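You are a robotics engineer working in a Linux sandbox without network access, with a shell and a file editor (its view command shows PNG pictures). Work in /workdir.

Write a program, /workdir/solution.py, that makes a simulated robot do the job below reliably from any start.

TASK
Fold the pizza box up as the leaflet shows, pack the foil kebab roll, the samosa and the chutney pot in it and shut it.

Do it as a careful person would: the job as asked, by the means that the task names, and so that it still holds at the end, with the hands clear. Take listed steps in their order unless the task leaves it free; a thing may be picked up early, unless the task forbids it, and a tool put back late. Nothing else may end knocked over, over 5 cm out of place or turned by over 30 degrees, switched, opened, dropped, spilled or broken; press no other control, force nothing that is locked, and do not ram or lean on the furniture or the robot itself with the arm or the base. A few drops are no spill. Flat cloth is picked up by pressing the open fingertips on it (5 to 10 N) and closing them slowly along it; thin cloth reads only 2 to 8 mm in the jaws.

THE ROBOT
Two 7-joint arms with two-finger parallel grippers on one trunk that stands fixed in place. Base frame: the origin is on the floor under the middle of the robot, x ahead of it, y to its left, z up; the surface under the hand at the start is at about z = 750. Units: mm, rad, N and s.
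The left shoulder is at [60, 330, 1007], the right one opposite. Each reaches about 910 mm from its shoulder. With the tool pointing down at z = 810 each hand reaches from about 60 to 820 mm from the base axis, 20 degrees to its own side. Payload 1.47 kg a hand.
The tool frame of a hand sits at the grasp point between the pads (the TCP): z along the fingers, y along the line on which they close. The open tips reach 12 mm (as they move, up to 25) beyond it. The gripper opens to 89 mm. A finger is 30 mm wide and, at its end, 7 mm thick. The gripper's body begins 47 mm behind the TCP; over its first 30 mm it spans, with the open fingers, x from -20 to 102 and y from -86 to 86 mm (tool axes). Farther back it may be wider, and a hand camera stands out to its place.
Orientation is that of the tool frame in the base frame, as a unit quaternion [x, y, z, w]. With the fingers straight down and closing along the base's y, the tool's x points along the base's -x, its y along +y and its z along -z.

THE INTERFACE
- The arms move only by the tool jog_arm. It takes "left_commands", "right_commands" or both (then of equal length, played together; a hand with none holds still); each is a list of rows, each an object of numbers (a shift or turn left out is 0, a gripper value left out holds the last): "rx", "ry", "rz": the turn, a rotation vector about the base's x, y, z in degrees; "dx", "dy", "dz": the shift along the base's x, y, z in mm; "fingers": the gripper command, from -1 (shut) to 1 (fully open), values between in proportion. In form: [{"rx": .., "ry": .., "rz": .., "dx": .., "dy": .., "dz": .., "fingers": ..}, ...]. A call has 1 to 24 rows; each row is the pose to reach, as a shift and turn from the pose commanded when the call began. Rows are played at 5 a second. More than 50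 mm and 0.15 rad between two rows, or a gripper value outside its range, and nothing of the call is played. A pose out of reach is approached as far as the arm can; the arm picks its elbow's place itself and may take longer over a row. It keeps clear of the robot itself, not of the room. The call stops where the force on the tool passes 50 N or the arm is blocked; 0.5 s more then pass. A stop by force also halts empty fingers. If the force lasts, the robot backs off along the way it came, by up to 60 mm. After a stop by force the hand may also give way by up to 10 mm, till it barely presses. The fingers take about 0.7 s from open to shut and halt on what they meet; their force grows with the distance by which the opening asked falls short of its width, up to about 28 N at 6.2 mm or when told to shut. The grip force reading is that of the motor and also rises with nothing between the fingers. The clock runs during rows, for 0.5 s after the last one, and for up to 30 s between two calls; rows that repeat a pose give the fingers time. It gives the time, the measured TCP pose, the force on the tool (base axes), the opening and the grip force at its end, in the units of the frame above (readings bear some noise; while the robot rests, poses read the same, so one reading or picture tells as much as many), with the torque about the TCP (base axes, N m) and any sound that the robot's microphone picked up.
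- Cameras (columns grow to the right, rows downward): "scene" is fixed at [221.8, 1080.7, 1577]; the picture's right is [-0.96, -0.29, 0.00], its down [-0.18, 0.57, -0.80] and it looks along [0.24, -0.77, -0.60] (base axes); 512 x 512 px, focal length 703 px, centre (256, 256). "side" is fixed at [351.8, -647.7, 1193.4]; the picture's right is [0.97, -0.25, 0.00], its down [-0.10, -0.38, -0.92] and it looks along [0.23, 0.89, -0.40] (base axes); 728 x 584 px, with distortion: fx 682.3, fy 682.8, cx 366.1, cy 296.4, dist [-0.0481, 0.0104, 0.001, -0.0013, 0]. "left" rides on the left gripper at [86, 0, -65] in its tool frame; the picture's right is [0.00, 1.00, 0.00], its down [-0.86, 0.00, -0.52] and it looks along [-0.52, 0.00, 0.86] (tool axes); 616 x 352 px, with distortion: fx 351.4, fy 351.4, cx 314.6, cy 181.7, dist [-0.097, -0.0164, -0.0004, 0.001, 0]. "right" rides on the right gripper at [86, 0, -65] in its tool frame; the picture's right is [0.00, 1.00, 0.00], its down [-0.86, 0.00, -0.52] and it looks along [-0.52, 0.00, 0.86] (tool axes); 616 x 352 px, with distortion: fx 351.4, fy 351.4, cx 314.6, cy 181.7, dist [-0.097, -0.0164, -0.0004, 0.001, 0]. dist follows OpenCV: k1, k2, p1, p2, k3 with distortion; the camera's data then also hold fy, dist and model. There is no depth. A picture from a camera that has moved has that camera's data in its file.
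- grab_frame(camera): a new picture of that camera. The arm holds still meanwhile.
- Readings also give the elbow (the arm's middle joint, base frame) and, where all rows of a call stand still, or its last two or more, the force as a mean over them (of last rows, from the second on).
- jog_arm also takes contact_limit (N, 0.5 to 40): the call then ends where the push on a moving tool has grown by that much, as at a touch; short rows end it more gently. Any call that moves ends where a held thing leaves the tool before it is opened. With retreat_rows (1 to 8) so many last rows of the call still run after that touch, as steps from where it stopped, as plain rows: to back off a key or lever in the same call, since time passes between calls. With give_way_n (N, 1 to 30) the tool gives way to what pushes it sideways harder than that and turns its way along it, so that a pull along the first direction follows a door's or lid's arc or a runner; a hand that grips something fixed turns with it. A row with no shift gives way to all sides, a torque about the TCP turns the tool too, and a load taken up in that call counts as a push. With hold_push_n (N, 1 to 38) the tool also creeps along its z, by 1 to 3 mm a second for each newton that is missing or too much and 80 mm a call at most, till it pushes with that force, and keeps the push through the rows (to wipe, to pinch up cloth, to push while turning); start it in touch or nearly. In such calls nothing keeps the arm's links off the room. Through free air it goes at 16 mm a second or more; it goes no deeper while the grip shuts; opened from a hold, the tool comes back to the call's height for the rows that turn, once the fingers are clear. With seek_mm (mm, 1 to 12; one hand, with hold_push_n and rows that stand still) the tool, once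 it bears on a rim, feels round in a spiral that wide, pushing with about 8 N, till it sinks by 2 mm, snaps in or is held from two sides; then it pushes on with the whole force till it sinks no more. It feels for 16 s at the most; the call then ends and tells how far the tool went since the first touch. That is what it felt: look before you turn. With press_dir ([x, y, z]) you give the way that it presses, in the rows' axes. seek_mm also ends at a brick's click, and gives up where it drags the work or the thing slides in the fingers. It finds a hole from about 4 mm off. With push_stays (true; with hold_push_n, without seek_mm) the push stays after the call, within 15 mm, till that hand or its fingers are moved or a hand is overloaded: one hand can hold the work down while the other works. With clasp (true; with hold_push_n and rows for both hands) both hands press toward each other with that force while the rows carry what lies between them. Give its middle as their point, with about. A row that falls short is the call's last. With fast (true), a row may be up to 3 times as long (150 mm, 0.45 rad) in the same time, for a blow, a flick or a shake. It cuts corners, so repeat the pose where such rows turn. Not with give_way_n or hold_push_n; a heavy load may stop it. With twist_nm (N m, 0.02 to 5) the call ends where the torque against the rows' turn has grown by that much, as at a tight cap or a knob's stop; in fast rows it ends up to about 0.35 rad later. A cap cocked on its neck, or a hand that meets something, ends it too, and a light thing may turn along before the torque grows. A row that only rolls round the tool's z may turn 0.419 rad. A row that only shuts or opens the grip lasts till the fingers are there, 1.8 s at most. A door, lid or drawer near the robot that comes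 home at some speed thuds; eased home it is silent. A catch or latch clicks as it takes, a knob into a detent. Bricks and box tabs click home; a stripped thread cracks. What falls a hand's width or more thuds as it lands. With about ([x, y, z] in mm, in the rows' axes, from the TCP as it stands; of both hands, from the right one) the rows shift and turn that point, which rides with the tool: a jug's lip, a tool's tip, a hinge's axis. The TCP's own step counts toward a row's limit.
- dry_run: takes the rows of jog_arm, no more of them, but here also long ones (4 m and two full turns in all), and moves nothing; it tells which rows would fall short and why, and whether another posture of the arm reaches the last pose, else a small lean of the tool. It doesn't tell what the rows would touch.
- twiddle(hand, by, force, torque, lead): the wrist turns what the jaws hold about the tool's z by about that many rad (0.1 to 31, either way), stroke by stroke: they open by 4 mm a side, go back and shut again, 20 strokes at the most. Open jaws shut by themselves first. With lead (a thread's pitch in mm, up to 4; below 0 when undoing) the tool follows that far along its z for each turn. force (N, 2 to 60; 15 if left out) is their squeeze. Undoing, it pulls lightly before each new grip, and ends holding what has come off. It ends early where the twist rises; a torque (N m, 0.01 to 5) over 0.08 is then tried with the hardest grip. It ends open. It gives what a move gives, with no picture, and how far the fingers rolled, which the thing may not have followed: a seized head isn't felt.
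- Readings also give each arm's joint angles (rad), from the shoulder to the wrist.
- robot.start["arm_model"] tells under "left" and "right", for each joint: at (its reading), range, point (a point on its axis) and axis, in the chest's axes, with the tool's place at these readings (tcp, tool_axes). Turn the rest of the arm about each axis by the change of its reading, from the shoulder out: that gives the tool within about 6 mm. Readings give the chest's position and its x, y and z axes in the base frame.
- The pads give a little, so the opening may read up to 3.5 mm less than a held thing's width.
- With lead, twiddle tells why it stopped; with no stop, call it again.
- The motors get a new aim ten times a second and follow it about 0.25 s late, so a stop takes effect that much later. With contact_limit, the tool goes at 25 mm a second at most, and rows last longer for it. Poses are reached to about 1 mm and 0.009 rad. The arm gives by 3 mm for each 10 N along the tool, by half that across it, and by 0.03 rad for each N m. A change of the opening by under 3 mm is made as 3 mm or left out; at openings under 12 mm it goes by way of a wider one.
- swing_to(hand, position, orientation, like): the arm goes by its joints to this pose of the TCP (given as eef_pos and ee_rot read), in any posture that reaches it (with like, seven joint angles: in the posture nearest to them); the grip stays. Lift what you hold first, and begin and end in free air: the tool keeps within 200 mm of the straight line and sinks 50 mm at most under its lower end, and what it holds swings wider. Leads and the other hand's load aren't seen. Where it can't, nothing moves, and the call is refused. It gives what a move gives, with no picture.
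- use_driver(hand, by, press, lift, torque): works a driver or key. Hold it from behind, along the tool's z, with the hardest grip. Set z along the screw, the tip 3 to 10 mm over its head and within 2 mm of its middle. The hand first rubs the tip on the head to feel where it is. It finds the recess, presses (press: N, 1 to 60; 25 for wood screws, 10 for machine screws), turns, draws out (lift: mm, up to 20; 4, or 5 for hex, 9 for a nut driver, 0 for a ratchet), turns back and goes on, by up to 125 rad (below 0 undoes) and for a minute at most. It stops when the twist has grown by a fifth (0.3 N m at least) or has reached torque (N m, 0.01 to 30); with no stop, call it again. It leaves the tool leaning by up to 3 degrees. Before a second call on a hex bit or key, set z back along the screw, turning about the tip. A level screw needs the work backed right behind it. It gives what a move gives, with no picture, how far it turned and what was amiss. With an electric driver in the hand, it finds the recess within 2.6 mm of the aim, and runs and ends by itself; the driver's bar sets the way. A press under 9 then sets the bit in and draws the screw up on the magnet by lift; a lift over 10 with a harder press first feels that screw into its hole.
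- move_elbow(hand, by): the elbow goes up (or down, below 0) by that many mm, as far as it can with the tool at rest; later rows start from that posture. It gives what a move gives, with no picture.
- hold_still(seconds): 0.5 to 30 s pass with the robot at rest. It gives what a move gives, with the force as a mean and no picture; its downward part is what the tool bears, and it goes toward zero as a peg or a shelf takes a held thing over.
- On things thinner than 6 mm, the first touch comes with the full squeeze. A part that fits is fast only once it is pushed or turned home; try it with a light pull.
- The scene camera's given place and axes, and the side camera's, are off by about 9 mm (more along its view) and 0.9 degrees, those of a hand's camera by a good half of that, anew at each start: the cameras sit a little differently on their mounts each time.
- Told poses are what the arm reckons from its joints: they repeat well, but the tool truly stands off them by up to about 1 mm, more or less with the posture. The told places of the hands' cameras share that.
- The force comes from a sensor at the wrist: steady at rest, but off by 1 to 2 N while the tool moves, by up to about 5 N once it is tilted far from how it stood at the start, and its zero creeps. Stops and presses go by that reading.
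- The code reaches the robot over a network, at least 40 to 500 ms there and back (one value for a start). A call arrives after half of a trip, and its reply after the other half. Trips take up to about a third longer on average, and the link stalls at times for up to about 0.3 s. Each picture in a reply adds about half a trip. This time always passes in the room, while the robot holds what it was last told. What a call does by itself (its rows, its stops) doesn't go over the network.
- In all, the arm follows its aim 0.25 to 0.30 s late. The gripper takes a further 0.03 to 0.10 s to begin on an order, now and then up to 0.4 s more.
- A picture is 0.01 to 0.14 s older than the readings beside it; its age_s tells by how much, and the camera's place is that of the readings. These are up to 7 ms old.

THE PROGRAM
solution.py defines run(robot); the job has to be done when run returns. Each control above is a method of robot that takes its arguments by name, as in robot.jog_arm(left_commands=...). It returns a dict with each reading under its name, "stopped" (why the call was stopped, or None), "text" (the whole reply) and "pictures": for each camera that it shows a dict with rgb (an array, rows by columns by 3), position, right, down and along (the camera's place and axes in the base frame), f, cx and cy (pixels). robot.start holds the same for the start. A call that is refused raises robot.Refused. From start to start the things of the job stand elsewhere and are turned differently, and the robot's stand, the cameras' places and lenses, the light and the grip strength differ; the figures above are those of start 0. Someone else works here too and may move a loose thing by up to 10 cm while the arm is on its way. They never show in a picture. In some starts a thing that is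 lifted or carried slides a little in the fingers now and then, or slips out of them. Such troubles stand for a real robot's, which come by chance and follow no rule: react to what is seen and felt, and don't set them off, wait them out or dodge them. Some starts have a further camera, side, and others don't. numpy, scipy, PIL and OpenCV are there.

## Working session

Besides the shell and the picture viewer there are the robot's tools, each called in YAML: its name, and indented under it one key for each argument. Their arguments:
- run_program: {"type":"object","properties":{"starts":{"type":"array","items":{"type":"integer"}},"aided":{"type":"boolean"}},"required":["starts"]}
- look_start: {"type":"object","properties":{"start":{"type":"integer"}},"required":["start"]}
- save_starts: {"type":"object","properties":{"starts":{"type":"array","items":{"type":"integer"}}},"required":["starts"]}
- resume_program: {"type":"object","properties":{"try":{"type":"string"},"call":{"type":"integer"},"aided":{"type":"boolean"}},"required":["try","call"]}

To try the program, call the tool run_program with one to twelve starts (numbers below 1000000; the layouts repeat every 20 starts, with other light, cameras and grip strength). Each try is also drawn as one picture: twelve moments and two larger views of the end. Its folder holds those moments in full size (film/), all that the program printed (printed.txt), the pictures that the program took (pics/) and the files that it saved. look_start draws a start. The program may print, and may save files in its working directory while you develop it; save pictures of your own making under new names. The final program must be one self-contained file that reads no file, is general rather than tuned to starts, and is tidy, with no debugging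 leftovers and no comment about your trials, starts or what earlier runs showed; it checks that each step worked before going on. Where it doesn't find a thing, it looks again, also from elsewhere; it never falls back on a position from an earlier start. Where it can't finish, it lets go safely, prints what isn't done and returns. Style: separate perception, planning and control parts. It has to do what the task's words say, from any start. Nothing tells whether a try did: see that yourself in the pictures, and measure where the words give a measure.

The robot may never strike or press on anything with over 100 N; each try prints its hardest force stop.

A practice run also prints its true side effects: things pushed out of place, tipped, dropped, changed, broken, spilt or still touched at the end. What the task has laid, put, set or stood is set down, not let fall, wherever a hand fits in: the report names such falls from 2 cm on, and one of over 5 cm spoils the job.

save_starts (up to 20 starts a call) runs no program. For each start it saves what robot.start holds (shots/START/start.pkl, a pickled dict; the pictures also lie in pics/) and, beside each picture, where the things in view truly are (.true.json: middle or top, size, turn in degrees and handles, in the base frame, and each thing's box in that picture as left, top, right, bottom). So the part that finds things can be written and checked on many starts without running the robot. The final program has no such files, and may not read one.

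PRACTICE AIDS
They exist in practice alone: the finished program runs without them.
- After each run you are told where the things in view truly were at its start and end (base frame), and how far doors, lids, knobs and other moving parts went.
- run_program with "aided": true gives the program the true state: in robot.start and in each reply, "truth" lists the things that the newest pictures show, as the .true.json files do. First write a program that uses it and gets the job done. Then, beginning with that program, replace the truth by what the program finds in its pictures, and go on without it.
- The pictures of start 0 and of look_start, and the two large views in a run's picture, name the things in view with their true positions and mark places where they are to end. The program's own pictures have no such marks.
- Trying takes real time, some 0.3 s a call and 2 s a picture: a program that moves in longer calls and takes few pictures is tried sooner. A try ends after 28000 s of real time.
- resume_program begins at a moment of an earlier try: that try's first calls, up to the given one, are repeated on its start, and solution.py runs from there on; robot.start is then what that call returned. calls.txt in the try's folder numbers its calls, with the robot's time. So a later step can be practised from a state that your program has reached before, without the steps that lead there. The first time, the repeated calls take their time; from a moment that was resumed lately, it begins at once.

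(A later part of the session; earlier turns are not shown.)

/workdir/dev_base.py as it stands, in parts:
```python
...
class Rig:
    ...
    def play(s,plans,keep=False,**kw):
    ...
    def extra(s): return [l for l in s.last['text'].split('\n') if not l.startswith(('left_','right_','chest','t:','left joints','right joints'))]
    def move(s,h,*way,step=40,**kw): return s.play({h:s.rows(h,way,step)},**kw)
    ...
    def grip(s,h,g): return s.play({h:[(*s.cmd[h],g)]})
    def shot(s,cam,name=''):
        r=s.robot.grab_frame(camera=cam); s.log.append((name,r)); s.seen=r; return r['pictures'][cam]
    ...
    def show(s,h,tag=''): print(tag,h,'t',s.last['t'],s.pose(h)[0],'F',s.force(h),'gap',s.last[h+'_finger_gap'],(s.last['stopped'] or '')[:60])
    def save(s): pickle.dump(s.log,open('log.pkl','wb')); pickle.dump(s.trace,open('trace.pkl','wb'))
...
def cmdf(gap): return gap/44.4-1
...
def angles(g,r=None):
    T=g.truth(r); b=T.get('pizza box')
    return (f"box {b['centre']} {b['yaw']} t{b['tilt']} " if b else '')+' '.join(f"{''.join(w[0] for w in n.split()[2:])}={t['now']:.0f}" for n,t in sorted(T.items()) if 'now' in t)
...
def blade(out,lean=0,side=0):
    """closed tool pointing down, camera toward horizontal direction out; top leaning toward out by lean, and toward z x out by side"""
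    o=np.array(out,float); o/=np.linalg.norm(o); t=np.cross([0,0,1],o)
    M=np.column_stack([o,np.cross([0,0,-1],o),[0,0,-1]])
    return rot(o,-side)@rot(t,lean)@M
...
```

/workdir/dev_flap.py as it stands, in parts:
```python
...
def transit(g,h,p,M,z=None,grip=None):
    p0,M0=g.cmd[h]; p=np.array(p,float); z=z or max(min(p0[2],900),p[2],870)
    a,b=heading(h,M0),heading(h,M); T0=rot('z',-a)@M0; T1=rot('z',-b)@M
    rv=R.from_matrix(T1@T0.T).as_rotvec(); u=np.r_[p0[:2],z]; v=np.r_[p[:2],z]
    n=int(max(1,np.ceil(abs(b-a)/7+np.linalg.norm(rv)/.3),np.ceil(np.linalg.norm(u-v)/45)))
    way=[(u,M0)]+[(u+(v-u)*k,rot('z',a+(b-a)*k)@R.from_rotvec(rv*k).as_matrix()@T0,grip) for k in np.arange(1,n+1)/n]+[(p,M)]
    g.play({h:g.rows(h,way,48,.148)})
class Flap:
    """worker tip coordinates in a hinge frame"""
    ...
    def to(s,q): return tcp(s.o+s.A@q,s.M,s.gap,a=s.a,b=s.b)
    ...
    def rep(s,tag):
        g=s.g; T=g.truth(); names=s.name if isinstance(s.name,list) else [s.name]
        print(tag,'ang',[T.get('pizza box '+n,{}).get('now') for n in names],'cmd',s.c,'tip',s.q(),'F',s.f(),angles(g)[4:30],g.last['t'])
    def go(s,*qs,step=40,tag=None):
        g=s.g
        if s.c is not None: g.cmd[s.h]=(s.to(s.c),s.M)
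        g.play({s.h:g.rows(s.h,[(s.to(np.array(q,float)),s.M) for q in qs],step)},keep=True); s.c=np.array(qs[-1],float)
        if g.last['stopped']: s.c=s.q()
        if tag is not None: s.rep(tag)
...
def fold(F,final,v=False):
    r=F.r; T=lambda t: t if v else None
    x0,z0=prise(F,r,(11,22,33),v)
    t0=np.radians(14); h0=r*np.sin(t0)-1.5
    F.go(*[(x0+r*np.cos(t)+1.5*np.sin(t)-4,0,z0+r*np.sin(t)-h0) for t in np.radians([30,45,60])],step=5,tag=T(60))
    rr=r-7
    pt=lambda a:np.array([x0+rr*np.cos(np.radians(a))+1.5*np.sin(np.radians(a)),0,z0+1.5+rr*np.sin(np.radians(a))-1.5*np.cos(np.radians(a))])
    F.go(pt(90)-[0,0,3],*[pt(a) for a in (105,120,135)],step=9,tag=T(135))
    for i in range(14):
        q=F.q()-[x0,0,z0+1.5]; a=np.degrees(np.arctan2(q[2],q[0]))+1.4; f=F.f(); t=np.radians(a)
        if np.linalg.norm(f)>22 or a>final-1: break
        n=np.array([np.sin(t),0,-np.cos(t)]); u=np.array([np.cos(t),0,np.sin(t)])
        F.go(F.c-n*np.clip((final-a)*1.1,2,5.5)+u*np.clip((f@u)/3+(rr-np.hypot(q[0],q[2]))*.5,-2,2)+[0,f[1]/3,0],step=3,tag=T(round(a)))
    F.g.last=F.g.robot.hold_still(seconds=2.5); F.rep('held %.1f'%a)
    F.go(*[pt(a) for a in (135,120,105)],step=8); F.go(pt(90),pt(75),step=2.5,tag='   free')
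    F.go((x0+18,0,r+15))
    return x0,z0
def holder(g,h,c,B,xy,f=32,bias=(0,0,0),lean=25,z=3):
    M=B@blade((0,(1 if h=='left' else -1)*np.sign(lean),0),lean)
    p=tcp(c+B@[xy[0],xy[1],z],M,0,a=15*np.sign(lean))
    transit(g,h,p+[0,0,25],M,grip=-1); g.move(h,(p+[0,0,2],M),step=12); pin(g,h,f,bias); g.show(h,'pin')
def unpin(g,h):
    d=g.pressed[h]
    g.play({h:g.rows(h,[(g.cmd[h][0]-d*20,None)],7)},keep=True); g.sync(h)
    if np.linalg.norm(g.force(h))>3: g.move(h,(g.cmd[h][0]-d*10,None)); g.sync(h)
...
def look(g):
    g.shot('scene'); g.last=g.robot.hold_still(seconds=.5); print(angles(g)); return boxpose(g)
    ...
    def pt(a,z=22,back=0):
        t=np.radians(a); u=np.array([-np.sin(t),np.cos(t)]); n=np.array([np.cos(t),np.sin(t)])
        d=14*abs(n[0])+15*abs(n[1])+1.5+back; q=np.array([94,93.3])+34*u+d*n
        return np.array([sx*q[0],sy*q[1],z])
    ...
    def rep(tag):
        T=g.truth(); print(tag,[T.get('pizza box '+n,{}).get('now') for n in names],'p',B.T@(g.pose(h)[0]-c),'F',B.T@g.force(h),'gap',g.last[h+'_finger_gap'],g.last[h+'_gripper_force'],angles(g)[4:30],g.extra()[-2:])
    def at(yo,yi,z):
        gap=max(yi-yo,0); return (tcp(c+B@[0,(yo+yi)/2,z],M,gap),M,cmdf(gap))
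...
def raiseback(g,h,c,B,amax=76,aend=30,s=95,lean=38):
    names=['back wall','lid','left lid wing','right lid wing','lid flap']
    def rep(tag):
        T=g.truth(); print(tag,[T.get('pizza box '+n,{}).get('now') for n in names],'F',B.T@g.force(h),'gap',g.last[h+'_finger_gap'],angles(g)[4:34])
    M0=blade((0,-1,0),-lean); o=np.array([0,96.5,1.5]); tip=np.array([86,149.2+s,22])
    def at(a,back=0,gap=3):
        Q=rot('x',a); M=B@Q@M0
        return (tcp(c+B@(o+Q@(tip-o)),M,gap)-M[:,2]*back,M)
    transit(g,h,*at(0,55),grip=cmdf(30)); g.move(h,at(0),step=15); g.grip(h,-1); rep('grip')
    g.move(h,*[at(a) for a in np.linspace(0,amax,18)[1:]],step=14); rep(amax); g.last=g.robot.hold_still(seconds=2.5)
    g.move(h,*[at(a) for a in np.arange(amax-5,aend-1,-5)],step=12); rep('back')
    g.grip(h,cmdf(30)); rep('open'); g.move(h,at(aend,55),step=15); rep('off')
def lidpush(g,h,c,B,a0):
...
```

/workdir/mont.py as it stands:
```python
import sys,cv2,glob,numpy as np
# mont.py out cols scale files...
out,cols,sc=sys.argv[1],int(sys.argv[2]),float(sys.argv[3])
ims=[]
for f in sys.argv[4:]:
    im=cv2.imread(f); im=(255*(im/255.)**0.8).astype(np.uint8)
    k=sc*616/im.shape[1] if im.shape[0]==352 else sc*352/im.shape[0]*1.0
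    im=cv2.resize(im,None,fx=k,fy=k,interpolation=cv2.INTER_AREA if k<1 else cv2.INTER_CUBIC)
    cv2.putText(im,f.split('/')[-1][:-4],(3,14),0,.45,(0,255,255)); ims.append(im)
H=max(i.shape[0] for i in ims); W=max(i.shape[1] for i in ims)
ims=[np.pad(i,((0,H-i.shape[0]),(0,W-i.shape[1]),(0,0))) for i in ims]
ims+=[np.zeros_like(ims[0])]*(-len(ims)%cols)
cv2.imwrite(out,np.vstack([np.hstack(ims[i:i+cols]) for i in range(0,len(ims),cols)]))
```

```bash
cd /workdir && tail -30 runs/041_start0/calls.txt | tr '\n' ';'; python3 mont.py v/a.png 2 1.5 $(ls runs/041_start0/pics/*.png | grep -v 000_ | tail -4)
```

```text
314 596.4 s hold_still;315 602.0 s jog_arm;316 604.3 s jog_arm;317 606.0 s jog_arm;318 607.5 s jog_arm;319 613.2 s jog_arm;320 615.8 s jog_arm;321 617.2 s jog_arm;322 619.4 s jog_arm;323 621.5 s jog_arm;324 623.6 s jog_arm;325 625.7 s jog_arm;326 627.8 s jog_arm;327 629.8 s jog_arm;328 631.3 s jog_arm;329 632.8 s jog_arm;330 634.2 s jog_arm;331 635.7 s jog_arm;332 637.2 s jog_arm;333 637.5 s grab_frame;334 638.1 s grab_frame;335 639.5 s jog_arm;336 640.8 s jog_arm;337 642.4 s jog_arm;338 643.9 s jog_arm;339 645.4 s jog_arm;340 646.8 s jog_arm;341 648.0 s jog_arm;342 648.4 s grab_frame;343 648.9 s grab_frame;
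```

View /workdir/v/a.png

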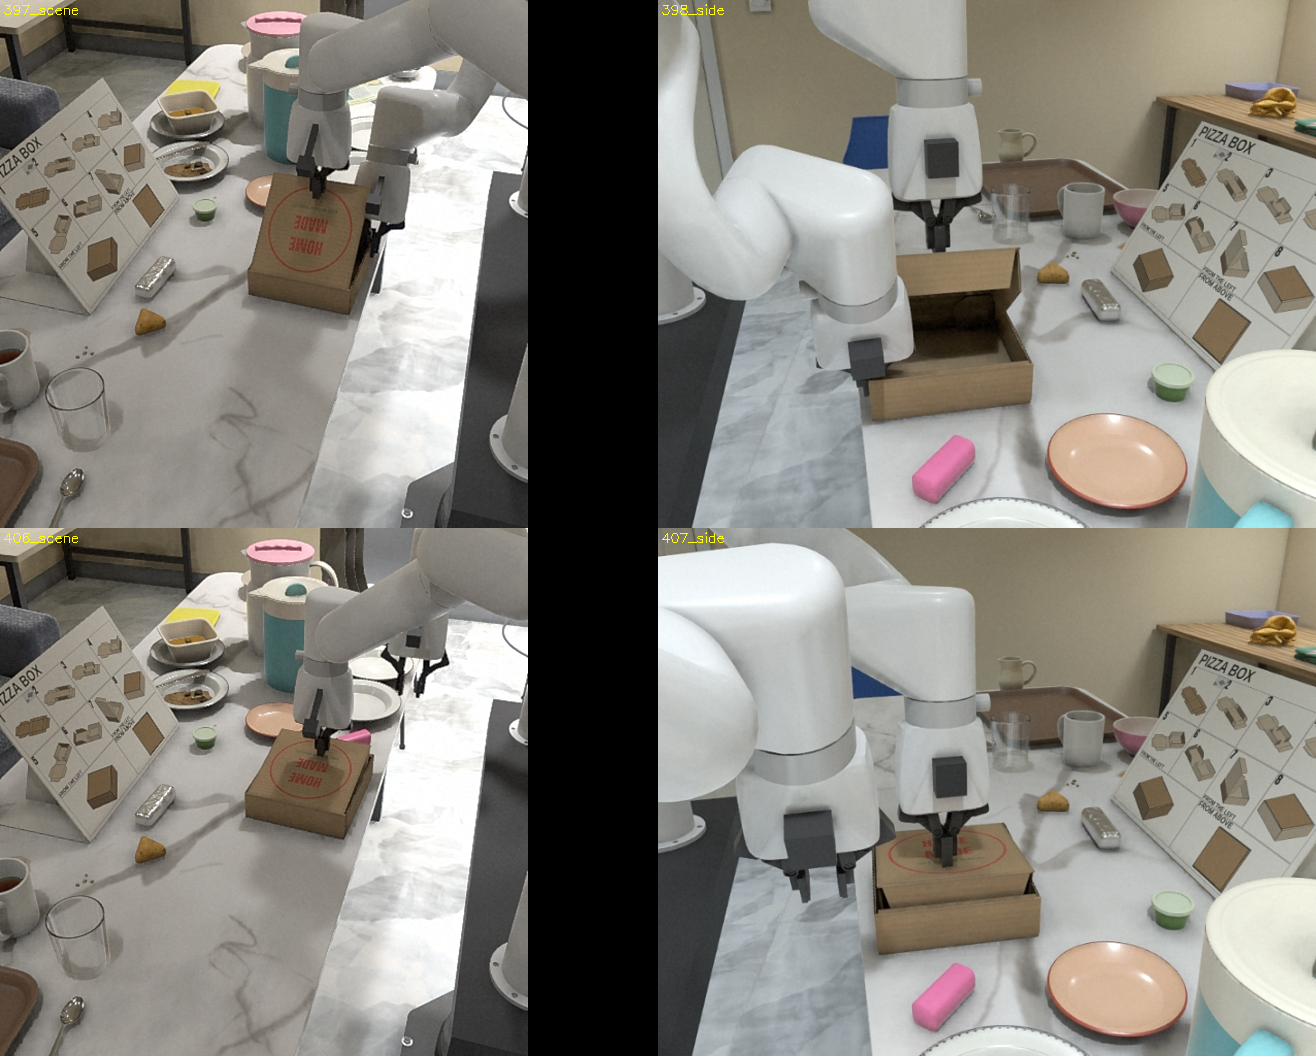

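```bash
cd /workdir && cat > exp.py <<'EOF'
def run(robot):
    g=Rig(robot); h='left'
    try:
        p,M=g.cmd[h]
        for z in (70,60,55,52,48):
            g.play({h:[(np.r_[p[:2],750+z+24.1],M,-1)]*2},keep=True); g.show(h,z); print(angles(g),g.extra())
        g.last=robot.hold_still(seconds=5); print(angles(g),g.extra())
        for z in (55,58,61,65,70,80,90,110,130):
            g.play({h:[(np.r_[p[:2],750+z+24.1],M,-1)]*2},keep=True); g.show(h,z); print(angles(g),g.extra())
        g.shot('scene'); g.shot('side')
    finally: g.save()
EOF
cat dev_base.py dev_flap.py exp.py > solution.py
```

```text
(no output)
```

resume_program:
  try: "041_start0"
  call: 341
  aided: true

```text
start 0: the program ran to its end; ended at 673 s after 17 calls; force stops 0; side effects: pizza box lid is still touched; picture: runs/042_start0/film.png
truly, at the start (base frame, mm): pizza box middle [503.0, 51.0, 751.0], turned 15.0 degrees; foil kebab roll middle [725.0, 146.0, 764.0], turned -95.0 degrees; pizza box inside top [503.0, 52.0, 753.0], turned 15.0 degrees; samosa middle [682.0, 258.0, 764.0], turned 103.0 degrees; chutney pot middle [718.0, -86.0, 764.0], turned -30.0 degrees; toothpick holder middle [429.0, -161.0, 764.0], turned -46.0 degrees; holder cap middle [405.0, -184.0, 764.0], turned -49.0 degrees; pizza box left front ear middle [421.0, -98.0, 751.0], turned to -0.0 degrees (shut 90.0, open 0.0); pizza box inner wall middle [551.0, -126.0, 751.0], turned to -0.0 degrees (shut 90.0, open 0.0); pizza box wall top middle [543.0, -97.0, 751.0], turned to -0.0 degrees (shut 90.0, open 0.0); pizza box front wall middle [535.0, -68.0, 751.0], turned to -0.0 degrees (shut 90.0, open 0.0); curry plate middle [446.0, -317.0, 764.0], turned -50.0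 degrees; peach saucer middle [595.0, -195.0, 761.0], turned -90.0 degrees; jug lid middle [632.0, -402.0, 970.0], turned 28.0 degrees; pizza box left side middle [389.0, 20.0, 751.0], turned to 0.0 degrees (shut 90.0, open 0.0); pizza box left lid wing middle [336.0, 259.0, 751.0], turned to 0.0 degrees (shut 90.0, open 0.0)
truly, at the end (base frame, mm): pizza box middle [466.0, 26.0, 751.0], turned -3.0 degrees; foil kebab roll middle [725.0, 146.0, 764.0], turned -95.0 degrees; pizza box inside top [466.0, 28.0, 753.0], turned -3.0 degrees; samosa middle [682.0, 258.0, 764.0], turned 103.0 degrees; chutney pot middle [718.0, -86.0, 764.0], turned -30.0 degrees; pizza box lid flap middle [462.0, -44.0, 862.0], turned to 99.3 degrees (shut 90.0, open 0.0); pizza box lid middle [467.0, 45.0, 844.0], turned to 69.6 degrees (shut 90.0, open 0.0); pizza box wall top middle [461.0, -67.0, 804.0], turned to 90.6 degrees (shut 90.0, open 0.0); pizza box left lid wing middle [381.0, 37.0, 826.0], turned to 93.0 degrees (shut 90.0, open 0.0); pizza box right lid wing middle [554.0, 27.0, 826.0], turned to 89.8 degrees (shut 90.0, open 0.0); pizza box inner wall middle [461.0, -64.0, 778.0], turned to 88.6 degrees (shut 90.0, open 0.0); pizza box front wall middle [461.0, -71.0, 778.0], turned to 89.5 degrees (shut 90.0, open 0.0); pizza box left side middle [375.0, 31.0, 778.0], turned to 89.5 degrees (shut 90.0, open 0.0); pizza box right side middle [558.0, 21.0, 778.0], turned to 90.0 degrees (shut 90.0, open 0.0); holder cap middle [405.0, -184.0, 764.0], turned -49.0 degrees; pizza box back wall middle [472.0, 125.0, 778.0], turned to 84.9 degrees (shut 90.0, open 0.0)
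truly, parts that move: pizza box left front ear turns from 90 (shut) to 0 (open) degrees: -0 at the start, -0 to -0 on the way, -0 at the end; pizza box inner wall turns from 90 (shut) to 0 (open) degrees: -0 at the start, -0 to 88.6 on the way, 88.6 at the end; pizza box wall top turns from 90 (shut) to 0 (open) degrees: -0 at the start, -0 to 90.7 on the way, 90.6 at the end; pizza box front wall turns from 90 (shut) to 0 (open) degrees: -0 at the start, -0 to 89.5 on the way, 89.5 at the end; pizza box left side turns from 90 (shut) to 0 (open) degrees: 0 at the start, 0 to 89.8 on the way, 89.5 at the end; pizza box left lid wing turns from 90 (shut) to 0 (open) degrees: 0 at the start, 0 to 117.7 on the way, 93 at the end; pizza box right lid wing turns from 90 (shut) to 0 (open) degrees: 89.8 at the start, 89.8 to 89.8 on the way, 89.8 at the end; pizza box left back ear turns from 90 (shut) to 0 (open) degrees: 85.6 at the start, 85.6 to 90.2 on the way, 89.4 at the end
70 left t 649.3 [456.2 -11.3 844.1] F [ 0.6 -0.5  0.8] gap 0.0 
box [466.0, 26.0, 751.0] -3.0 t0 bw=90 fw=90 iw=89 lbe=90 llw=93 ls=89 l=84 lf=99 rlw=90 rs=90 wt=91 []
60 left t 650.6 [456.4 -11.3 834.1] F [ 0.5 -0.2  0.7] gap 0.0 
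box [466.0, 26.0, 751.0] -3.0 t0 bw=90 fw=90 iw=89 lbe=90 llw=93 ls=89 l=88 lf=99 rlw=90 rs=90 wt=91 []
55 left t 651.8 [456.4 -11.3 829.2] F [ 0.4 -0.3  0.9] gap 0.0 
box [466.0, 26.0, 751.0] -3.0 t0 bw=90 fw=90 iw=89 lbe=90 llw=93 ls=89 l=90 lf=99 rlw=90 rs=90 wt=91 []
52 left t 653.0 [456.5 -11.6 826.7] F [ 0.5 -0.4  1. ] gap 0.0 
box [466.0, 26.0, 751.0] -3.0 t0 bw=90 fw=90 iw=89 lbe=90 llw=93 ls=89 l=91 lf=99 rlw=90 rs=90 wt=91 []
48 left t 654.3 [456.4 -11.8 825.2] F [-1.5  1.2  6. ] gap 0.0 
box [466.0, 26.0, 751.0] -3.0 t0 bw=90 fw=90 iw=89 lbe=90 llw=93 ls=90 l=92 lf=99 rlw=90 rs=90 wt=91 []
box [466.0, 26.0, 751.0] -3.0 t0 bw=90 fw=90 iw=89 lbe=90 llw=93 ls=90 l=92 lf=100 rlw=90 rs=90 wt=91 []
55 left t 661.5 [456.4 -11.4 828.6] F [ 0.6 -0.4  0.6] gap 0.0 
box [466.0, 26.0, 751.0] -3.0 t0 bw=90 fw=90 iw=89 lbe=90 llw=93 ls=90 l=91 lf=99 rlw=90 rs=90 wt=91 []
58 left t 662.8 [456.1 -11.5 832.3] F [ 0.4 -0.1  0.5] gap 0.0 
box [466.0, 26.0, 751.0] -3.0 t0 bw=90 fw=90 iw=89 lbe=90 llw=93 ls=90 l=90 lf=99 rlw=90 rs=90 wt=91 []
61 left t 664.0 [456.2 -11.4 835.4] F [0.2 0.  0.4] gap 0.0 
box [466.0, 26.0, 751.0] -3.0 t0 bw=89 fw=90 iw=89 lbe=90 llw=93 ls=90 l=89 lf=99 rlw=90 rs=90 wt=91 []
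65 left t 665.3 [456.2 -11.1 838.7] F [ 0.3 -0.2  0.3] gap 0.0 
box [466.0, 26.0, 751.0] -3.0 t0 bw=89 fw=90 iw=89 lbe=90 llw=93 ls=90 l=88 lf=99 rlw=90 rs=90 wt=91 []
70 left t 666.6 [456.7 -12.  843.9] F [ 0.5 -0.3  0.5] gap 0.0 
box [466.0, 26.0, 751.0] -3.0 t0 bw=88 fw=90 iw=89 lbe=90 llw=93 ls=90 l=87 lf=99 rlw=90 rs=90 wt=91 []
80 left t 667.8 [455.6 -11.4 854.3] F [ 0.1 -0.2  0.4] gap 0.0 
box [466.0, 26.0, 751.0] -3.0 t0 bw=87 fw=90 iw=89 lbe=89 llw=93 ls=90 l=84 lf=99 rlw=90 rs=90 wt=91 []
90 left t 669.0 [455.6 -11.2 863.9] F [ 0.2 -0.4  0.3] gap 0.0 
box [466.0, 26.0, 751.0] -3.0 t0 bw=87 fw=90 iw=89 lbe=89 llw=93 ls=90 l=81 lf=99 rlw=90 rs=90 wt=91 []
110 left t 670.3 [456.  -11.4 883.9] F [ 0.3 -0.2  0.1] gap 0.0 
box [466.0, 26.0, 751.0] -3.0 t0 bw=86 fw=90 iw=89 llw=93 ls=90 l=75 lf=99 rlw=90 rs=90 wt=91 []
130 left t 671.6 [455.8 -11.1 903.8] F [ 0.4 -0.4  0.1] gap 0.0 
box [466.0, 26.0, 751.0] -3.0 t0 bw=85 fw=90 iw=89 llw=93 ls=90 l=70 lf=99 rlw=90 rs=90 wt=91 []
```

```bash
cd /workdir
python3 - <<'EOF'
s=open('dev_flap.py').read()
s=s.replace("    F.go(pt(90)-[0,0,3],*[pt(a) for a in (105,120,135)],step=9,tag=T(135))\n","    if final<110:\n        F.go(pt(final)-[0,0,3],step=9,tag=final); F.go(pt(75)-[0,0,3],pt(45),pt(45)+[10,0,0],step=7,tag='free'); F.go(F.c+[0,0,40]); return\n    F.go(pt(90)-[0,0,3],*[pt(a) for a in (105,120,135)],step=9,tag=T(135))\n")
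s=s.replace("transit(g,h,*at(0,55),grip=cmdf(30)); g.move(h,at(0),step=15); g.grip(h,-1); rep('grip')","p,M=at(0); e=B[:,0]*16; transit(g,h,at(0,55)[0]+e,M,grip=cmdf(55)); g.move(h,(p+e,M),step=15); g.move(h,(p,M,cmdf(20)),step=4); g.grip(h,-1); rep('grip')")
s=s.replace("g.grip(h,cmdf(30)); rep('open'); g.move(h,at(aend,55),step=15); rep('off')","g.grip(h,cmdf(14)); rep('open'); p,M=at(aend); g.move(h,(p+e,M,cmdf(55)),step=4); g.move(h,(at(aend,55)[0]+e,M),step=15); rep('off')")
open('dev_flap.py','w').write(s)
EOF
cat > exp.py <<'EOF'
def run(robot):
    g=Rig(robot); h='right'
    try:
        c,B=look(g)
        holder(g,'right',c,B,(-15,245),bias=0.28*B[:,0])
        F=Flap(g,'left',c+B@[87,260,0],B[:,0],46.5,B@blade((1,0,0)),'right lid wing')
        transit(g,'left',F.to([53,0,20]),F.M)
        fold(F,98)
        unpin(g,'right')
        g.move('left',(g.cmd['left'][0]+[0,60,30],None))
        c,B=look(g)
        holder(g,'right',c,B,(0,225),bias=0.28*B[:,1])
        F=Flap(g,'left',c+B@[0,332.3,0],B[:,1],45.7,B@blade((0,1,0)),'lid flap')
        transit(g,'left',F.to([53,0,20]),F.M)
        fold(F,168)
        unpin(g,'right')
        g.move('left',(g.cmd['left'][0]+[-100,60,60],None))
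        c,B=look(g)
        holder(g,'right',c,B,(15,245),bias=-0.28*B[:,0])
        F=Flap(g,'left',c+B@[-87,260,0],-B[:,0],46.5,B@blade((-1,0,0)),'left lid wing')
        transit(g,'left',F.to([53,0,20]),F.M)
        fold(F,98)
        unpin(g,'right')
        transit(g,'left',(400,450,900),B@blade((0,-1,0)))
        g.move('right',(g.cmd['right'][0]+[0,0,70],None),((420,40,880),None))
        c,B=look(g)
        holder(g,'right',c,B,(-20,10),f=20,lean=8)
        raiseback(g,'left',c,B)
        unpin(g,'right'); g.move('right',(g.cmd['right'][0]+[0,0,90],None))
        c,B=look(g); g.shot('side')
    finally: g.save()
EOF
cat dev_base.py dev_flap.py exp.py > solution.py
```

```text
(no output)
```

resume_program:
  try: "034_start0"
  call: 203
  aided: true

```text
start 0: the program ran to its end; ended at 560 s after 97 calls; force stops 0; side effects: none; picture: runs/043_start0/film.png
truly, at the start (base frame, mm): pizza box middle [503.0, 51.0, 751.0], turned 15.0 degrees; foil kebab roll middle [725.0, 146.0, 764.0], turned -95.0 degrees; pizza box inside top [503.0, 52.0, 753.0], turned 15.0 degrees; samosa middle [682.0, 258.0, 764.0], turned 103.0 degrees; chutney pot middle [718.0, -86.0, 764.0], turned -30.0 degrees; toothpick holder middle [429.0, -161.0, 764.0], turned -46.0 degrees; holder cap middle [405.0, -184.0, 764.0], turned -49.0 degrees; pizza box left front ear middle [421.0, -98.0, 751.0], turned to -0.0 degrees (shut 90.0, open 0.0); pizza box inner wall middle [551.0, -126.0, 751.0], turned to -0.0 degrees (shut 90.0, open 0.0); pizza box wall top middle [543.0, -97.0, 751.0], turned to -0.0 degrees (shut 90.0, open 0.0); pizza box front wall middle [535.0, -68.0, 751.0], turned to -0.0 degrees (shut 90.0, open 0.0); curry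 plate middle [446.0, -317.0, 764.0], turned -50.0 degrees; peach saucer middle [595.0, -195.0, 761.0], turned -90.0 degrees; jug lid middle [632.0, -402.0, 970.0], turned 28.0 degrees; pizza box left side middle [389.0, 20.0, 751.0], turned to 0.0 degrees (shut 90.0, open 0.0); pizza box left lid wing middle [336.0, 259.0, 751.0], turned to 0.0 degrees (shut 90.0, open 0.0)
truly, at the end (base frame, mm): pizza box middle [456.0, 40.0, 751.0], turned 0.0 degrees; foil kebab roll middle [725.0, 146.0, 764.0], turned -95.0 degrees; pizza box inside top [456.0, 41.0, 753.0], turned 0.0 degrees; samosa middle [682.0, 258.0, 764.0], turned 103.0 degrees; chutney pot middle [718.0, -86.0, 764.0], turned -30.0 degrees; pizza box right lid wing middle [558.0, 262.0, 830.0], turned to 49.2 degrees (shut 90.0, open 0.0); pizza box left side middle [364.0, 40.0, 778.0], turned to 89.3 degrees (shut 90.0, open 0.0); pizza box left back ear middle [394.0, 136.0, 778.0], turned to 85.6 degrees (shut 90.0, open 0.0); pizza box lid flap middle [458.0, 336.0, 872.0], turned to 99.7 degrees (shut 90.0, open 0.0); pizza box wall top middle [455.0, -54.0, 804.0], turned to 90.9 degrees (shut 90.0, open 0.0); pizza box right back ear middle [519.0, 134.0, 778.0], turned to 85.9 degrees (shut 90.0, open 0.0); pizza box back wall middle [457.0, 160.0, 763.0], turned to 26.4 degrees (shut 90.0, open 0.0); pizza box right side middle [547.0, 39.0, 778.0], turned to 90.0 degrees (shut 90.0, open 0.0); pizza box lid middle [458.0, 266.0, 815.0], turned to -0.9 degrees (shut 90.0, open 0.0); pizza box inner wall middle [455.0, -50.0, 778.0], turned to 88.3 degrees (shut 90.0, open 0.0); pizza box front wall middle [455.0, -57.0, 778.0], turned to 89.5 degrees (shut 90.0, open 0.0)
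truly, parts that move: pizza box left front ear turns from 90 (shut) to 0 (open) degrees: -0 at the start, -0 to -0 on the way, -0 at the end; pizza box inner wall turns from 90 (shut) to 0 (open) degrees: -0 at the start, -0 to 88.3 on the way, 88.3 at the end; pizza box wall top turns from 90 (shut) to 0 (open) degrees: -0 at the start, -0 to 91.1 on the way, 90.9 at the end; pizza box front wall turns from 90 (shut) to 0 (open) degrees: -0 at the start, -0 to 89.5 on the way, 89.5 at the end; pizza box left side turns from 90 (shut) to 0 (open) degrees: 0 at the start, 0 to 89.4 on the way, 89.3 at the end; pizza box left lid wing turns from 90 (shut) to 0 (open) degrees: 0 at the start, -0.6 to 96.8 on the way, 47.8 at the end; pizza box right front ear turns from 90 (shut) to 0 (open) degrees: 89.6 at the start, 89.6 to 89.6 on the way, 89.6 at the end; pizza box lid flap turns from 90 (shut) to 0 (open) degrees: 0 at the start, 0 to 170.1 on the way, 99.7 at the end
box [457.0, 41.0, 752.0] 0.0 t0 fw=90 iw=88 llw=0 ls=89 l=0 lf=0 rfe=90 rs=90 wt=91
pin right t 387.2 [443.4 287.7 781.1] F [-7.3  2.9 30.1] gap 0.0 
seat ang [16.4] cmd [39.9  0.   1.7] tip [42.9 -0.7  4. ] F [ 4.9 -1.   0.4] [457.0, 41.0, 752.0] 0.0 t 406.4
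98 ang [98.8] cmd [-6.6  0.  38. ] tip [-4.9 -0.7 38.6] F [ 4.7 -0.6 -0.8] [457.0, 41.0, 752.0] 0.0 t 410.5
free ang [49.2] cmd [36.4  0.  28.6] tip [36.4 -0.6 28.4] F [ 0.3 -0.3  0.1] [457.0, 41.0, 752.0] 0.0 t 413.0
SHORT right [443.5 292.  790.6] [443.8 288.1 781.6] []
box [457.0, 41.0, 752.0] 0.0 t0 bw=-0 lbe=85 llw=0 l=0 lf=0 rbe=86 rlw=49
pin right t 426.7 [458.  268.4 780.9] F [-2.4 -7.8 33.5] gap 0.0 
seat ang [15.9] cmd [40.8  0.   1.9] tip [43.7  0.5  1.3] F [4.8 0.8 0.7] [457.0, 41.0, 752.0] 0.0 t 446.0
held 169.5 ang [170.1] cmd [-39.   -0.6  10. ] tip [-38.9  -0.4   9.9] F [-0.4 -0.8  1.8] [457.0, 42.0, 752.0] 0.0 t 460.8
   free ang [99.8] cmd [10.6  0.  38.9] tip [10.6 -0.6 38. ] F [-0.5 -0.1  0. ] [457.0, 42.0, 752.0] 0.0 t 465.9
SHORT right [461.1 270.2 790.9] [458.6 269.1 781.6] []
box [458.0, 42.0, 752.0] 0.0 t0 bw=-0 lbe=85 llw=0 ls=89 l=0 lf=100 rbe=86 rlw=49 rs=90
pin right t 480.2 [468.8 285.8 781.2] F [ 9.2  7.9 22.5] gap 0.0 
seat ang [16.1] cmd [43.2  0.   0.3] tip [44.5  0.9 -0.3] F [2.9 0.2 0.6] [455.0, 38.0, 752.0] 0.0 t 504.6
98 ang [96.8] cmd [-3.3  0.  36.6] tip [-1.6  1.4 34.7] F [ 4.6 -0.6 -1.3] [455.0, 38.0, 752.0] 0.0 t 508.7
free ang [47.9] cmd [39.7  0.  27.2] tip [39.   0.  26.8] F [-0.3  0.2 -0.1] [455.0, 38.0, 752.0] 0.0 t 511.2
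box [456.0, 40.0, 752.0] 0.0 t0 bw=-0 fw=90 iw=88 lbe=85 llw=48 ls=89 lf=100 rbe=86 rfe=90 rs=90 wt=91
pin right t 529.7 [435.3  62.  778.7] F [-1.4  0.1 20.3] gap 0.0 
grip [0.0, -0.0, None, 89.6, 99.7] F [ 1.6 -0.3  2.6] gap 2.7 [456.0, 40.0, 751.0] -1.0 t0 b
76 [72.6, 3.8, None, 90.0, 99.7] F [ 0.4  0.9 -0.9] gap 2.7 [456.0, 40.0, 751.0] 0.0 t0 bw
back [29.1, 2.2, None, 89.7, 99.7] F [1.6 1.6 1.8] gap 2.7 [456.0, 40.0, 751.0] 0.0 t0 bw
open [29.3, 1.9, None, 81.8, 99.7] F [ 2.  -0.1  0.2] gap 14.4 [456.0, 40.0, 751.0] 0.0 t0 bw
off [26.4, None, None, 49.2, 99.7] F [ 0.2 -0.4  0. ] gap 54.9 [456.0, 40.0, 751.0] 0.0 t0 bw
box [456.0, 40.0, 751.0] 0.0 t0 bw=26 fw=90 iw=88 lbe=86 ls=89 l=-1 lf=100 rbe=86 rlw=49 rs=90 wt=91
```

```bash
cd /workdir && ls && cat dev_base.py
```

```text
dev_base.py
dev_flap.py
exp.py
exp_028.py
kin.py
mont.py
pics
plan20.py
runs
shots
solution.py
start0
util.py
v
import numpy as np, cv2, pickle, time
from scipy.spatial.transform import Rotation as R
np.set_printoptions(precision=1,suppress=True,linewidth=160)
def frame(z, y):
    z=np.array(z,float); z/=np.linalg.norm(z)
    y=np.array(y,float); y-=z*(y@z); y/=np.linalg.norm(y)
    return np.column_stack([np.cross(y,z),y,z])
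def rot(axis,deg):
    a=np.array({'x':(1,0,0),'y':(0,1,0),'z':(0,0,1)}.get(axis,axis) if isinstance(axis,str) else axis,float)
    return R.from_rotvec(a/np.linalg.norm(a)*np.radians(deg)).as_matrix()
class Rig:
    def __init__(s,robot):
        s.robot=robot; s.last=robot.start; s.cmd={}; s.log=[]; s.trace=[]
        for h in ('left','right'): s.sync(h)
    def pose(s,h): return np.array(s.last[h+'_eef_pos'],float),R.from_quat(s.last[h+'_ee_rot']).as_matrix()
    def force(s,h): return np.array(s.last[h+'_ft_force'])
    def sync(s,h): s.cmd[h]=s.pose(h)
    def rows(s,h,way,step=40,astep=0.13):
        p0,M0=s.cmd[h]; p,M=p0,M0; out=[]
        for w in way:
            q=np.array(w[0],float); N=M if w[1] is None else w[1]; g=w[2] if len(w)>2 else None
            rv=R.from_matrix(N@M.T).as_rotvec()
            n=max(1,int(np.ceil(max(np.linalg.norm(q-p)/step,np.linalg.norm(rv)/astep))))
            for i in range(1,n+1): out.append((p+(q-p)*i/n,R.from_rotvec(rv*i/n).as_matrix()@M,g))
            p,M=q,N
        return out
    def play(s,plans,keep=False,**kw):
        n=max(len(v) for v in plans.values())
        plans={h:v+[v[-1]]*(n-len(v)) for h,v in plans.items()}
        for k in range(0,n,24):
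            args={}
            for h,v in plans.items():
                p0,M0=s.cmd[h]; rows=[]
                for p,M,g in v[k:k+24]:
                    row=dict(zip(('dx','dy','dz','rx','ry','rz'),map(float,np.r_[p-p0,R.from_matrix(M@M0.T).as_rotvec(degrees=True)])))
                    if g is not None: row['fingers']=float(g)
                    rows.append(row)
                args[h+'_commands']=rows
            s.last=s.robot.jog_arm(**args,**kw)
            s.trace.append(({h:v[k:k+24][-1][:2] for h,v in plans.items()},kw,{a:b for a,b in s.last.items() if a not in('pictures','truth')}))
            if 'out of reach' in s.last['text']:
                print(s.extra(),[(h,s.pose(h)[0],v[k:k+24][-1][0]) for h,v in plans.items()])
                if any(np.linalg.norm(s.pose(h)[0]-v[k:k+24][-1][0])>15 for h,v in plans.items()): raise RuntimeError('short')
            for h,v in plans.items():
                s.cmd[h]=v[k:k+24][-1][:2]
                if s.last['stopped'] or 'hold_push_n' in kw or (not keep and np.linalg.norm(s.cmd[h][0]-s.pose(h)[0])>6):
                    if not s.last['stopped'] and 'hold_push_n' not in kw and np.linalg.norm(s.force(h))<4: print('SHORT',h,s.cmd[h][0],s.pose(h)[0],s.extra())
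                    s.sync(h)
            if s.last['stopped']:
                if 'contact_limit' not in kw: print('STOP',s.last['stopped'])
                break
        return s.last
    def extra(s): return [l for l in s.last['text'].split('\n') if not l.startswith(('left_','right_','chest','t:','left joints','right joints'))]
    def move(s,h,*way,step=40,**kw): return s.play({h:s.rows(h,way,step)},**kw)
    def swing(s,h,p,M,**kw):
        s.last=s.robot.swing_to(hand=h,position=list(map(float,p)),orientation=list(map(float,R.from_matrix(M).as_quat())),**kw); s.sync(h)
    def grip(s,h,g): return s.play({h:[(*s.cmd[h],g)]})
    def shot(s,cam,name=''):
        r=s.robot.grab_frame(camera=cam); s.log.append((name,r)); s.seen=r; return r['pictures'][cam]
    def truth(s,r=None):
        t=(r or s.last)['truth']; t=t['things'] if isinstance(t,dict) else t
        return {a['name']:a for a in t}
    def show(s,h,tag=''): print(tag,h,'t',s.last['t'],s.pose(h)[0],'F',s.force(h),'gap',s.last[h+'_finger_gap'],(s.last['stopped'] or '')[:60])
    def save(s): pickle.dump(s.log,open('log.pkl','wb')); pickle.dump(s.trace,open('trace.pkl','wb'))
def reach(gap): return float(np.interp(gap,[0,21.9,44.7,66.9,88.8],[24.1,25.1,23.8,19.3,12.1]))
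def cmdf(gap): return gap/44.4-1
def tcp(pt,M,gap,a=0,b=0):
    """TCP that puts the fingertip point (a along tool x, b along tool y) at pt"""
    return np.array(pt,float)-M@np.array([a,b,reach(gap)])
def angles(g,r=None):
    T=g.truth(r); b=T.get('pizza box')
    return (f"box {b['centre']} {b['yaw']} t{b['tilt']} " if b else '')+' '.join(f"{''.join(w[0] for w in n.split()[2:])}={t['now']:.0f}" for n,t in sorted(T.items()) if 'now' in t)
def boxpose(g):
    T=g.truth(); b=T['pizza box']; c=np.array(b['centre'],float); ys=[]
    for n,t in T.items():
        if 'axis' in t and n.split()[-1] not in('ear',) : pass
    yaw=b['yaw']
    for n,d in (('pizza box lid flap',0),('pizza box lid',0)):
        if n in T and abs(T[n]['pivot'][2]-751)<2:
            v=np.array(T[n]['pivot'])-c; yaw=np.degrees(np.arctan2(-v[0],v[1])); break
    c[2]=750
    return c,rot('z',yaw)
def blade(out,lean=0,side=0):
    """closed tool pointing down, camera toward horizontal direction out; top leaning toward out by lean, and toward z x out by side"""
    o=np.array(out,float); o/=np.linalg.norm(o); t=np.cross([0,0,1],o)
    M=np.column_stack([o,np.cross([0,0,-1],o),[0,0,-1]])
    return rot(o,-side)@rot(t,lean)@M
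def hold(g,h,f,d=(0,0,-1),n=8):
    g.play({h:[(*g.cmd[h],None)]*n},hold_push_n=f,push_stays=True,press_dir=list(map(float,d)))
def release(g,h,d=(0,0,20)):
    g.move(h,(g.cmd[h][0]+np.array(d,float),None)); g.sync(h)
def goto(g,h,p,M,like=None):
    kw={} if like is None else {'like':like}
    g.swing(h,p,M,**kw)
def radial(h,p):
    u=np.r_[np.array(p[:2])-[60,330 if h=='left' else -330],0]; return u/np.linalg.norm(u)
def pin(g,h,f,bias=(0,0,0),n=10):
    d=np.array([0,0,-1.])-0.5*radial(h,g.cmd[h][0])+bias; d/=np.linalg.norm(d)
    hold(g,h,min(38,f*-d[2]),d,n); g.pressed=getattr(g,'pressed',{}); g.pressed[h]=d
def unpin(g,h):
    d=g.pressed[h]
    for i in range(3):
        g.move(h,(g.cmd[h][0]-d*(22 if i==0 else 10),None)); g.sync(h)
        if np.linalg.norm(g.force(h))<3: break
    g.move(h,(g.cmd[h][0]+[0,0,8],None)); g.sync(h)
```

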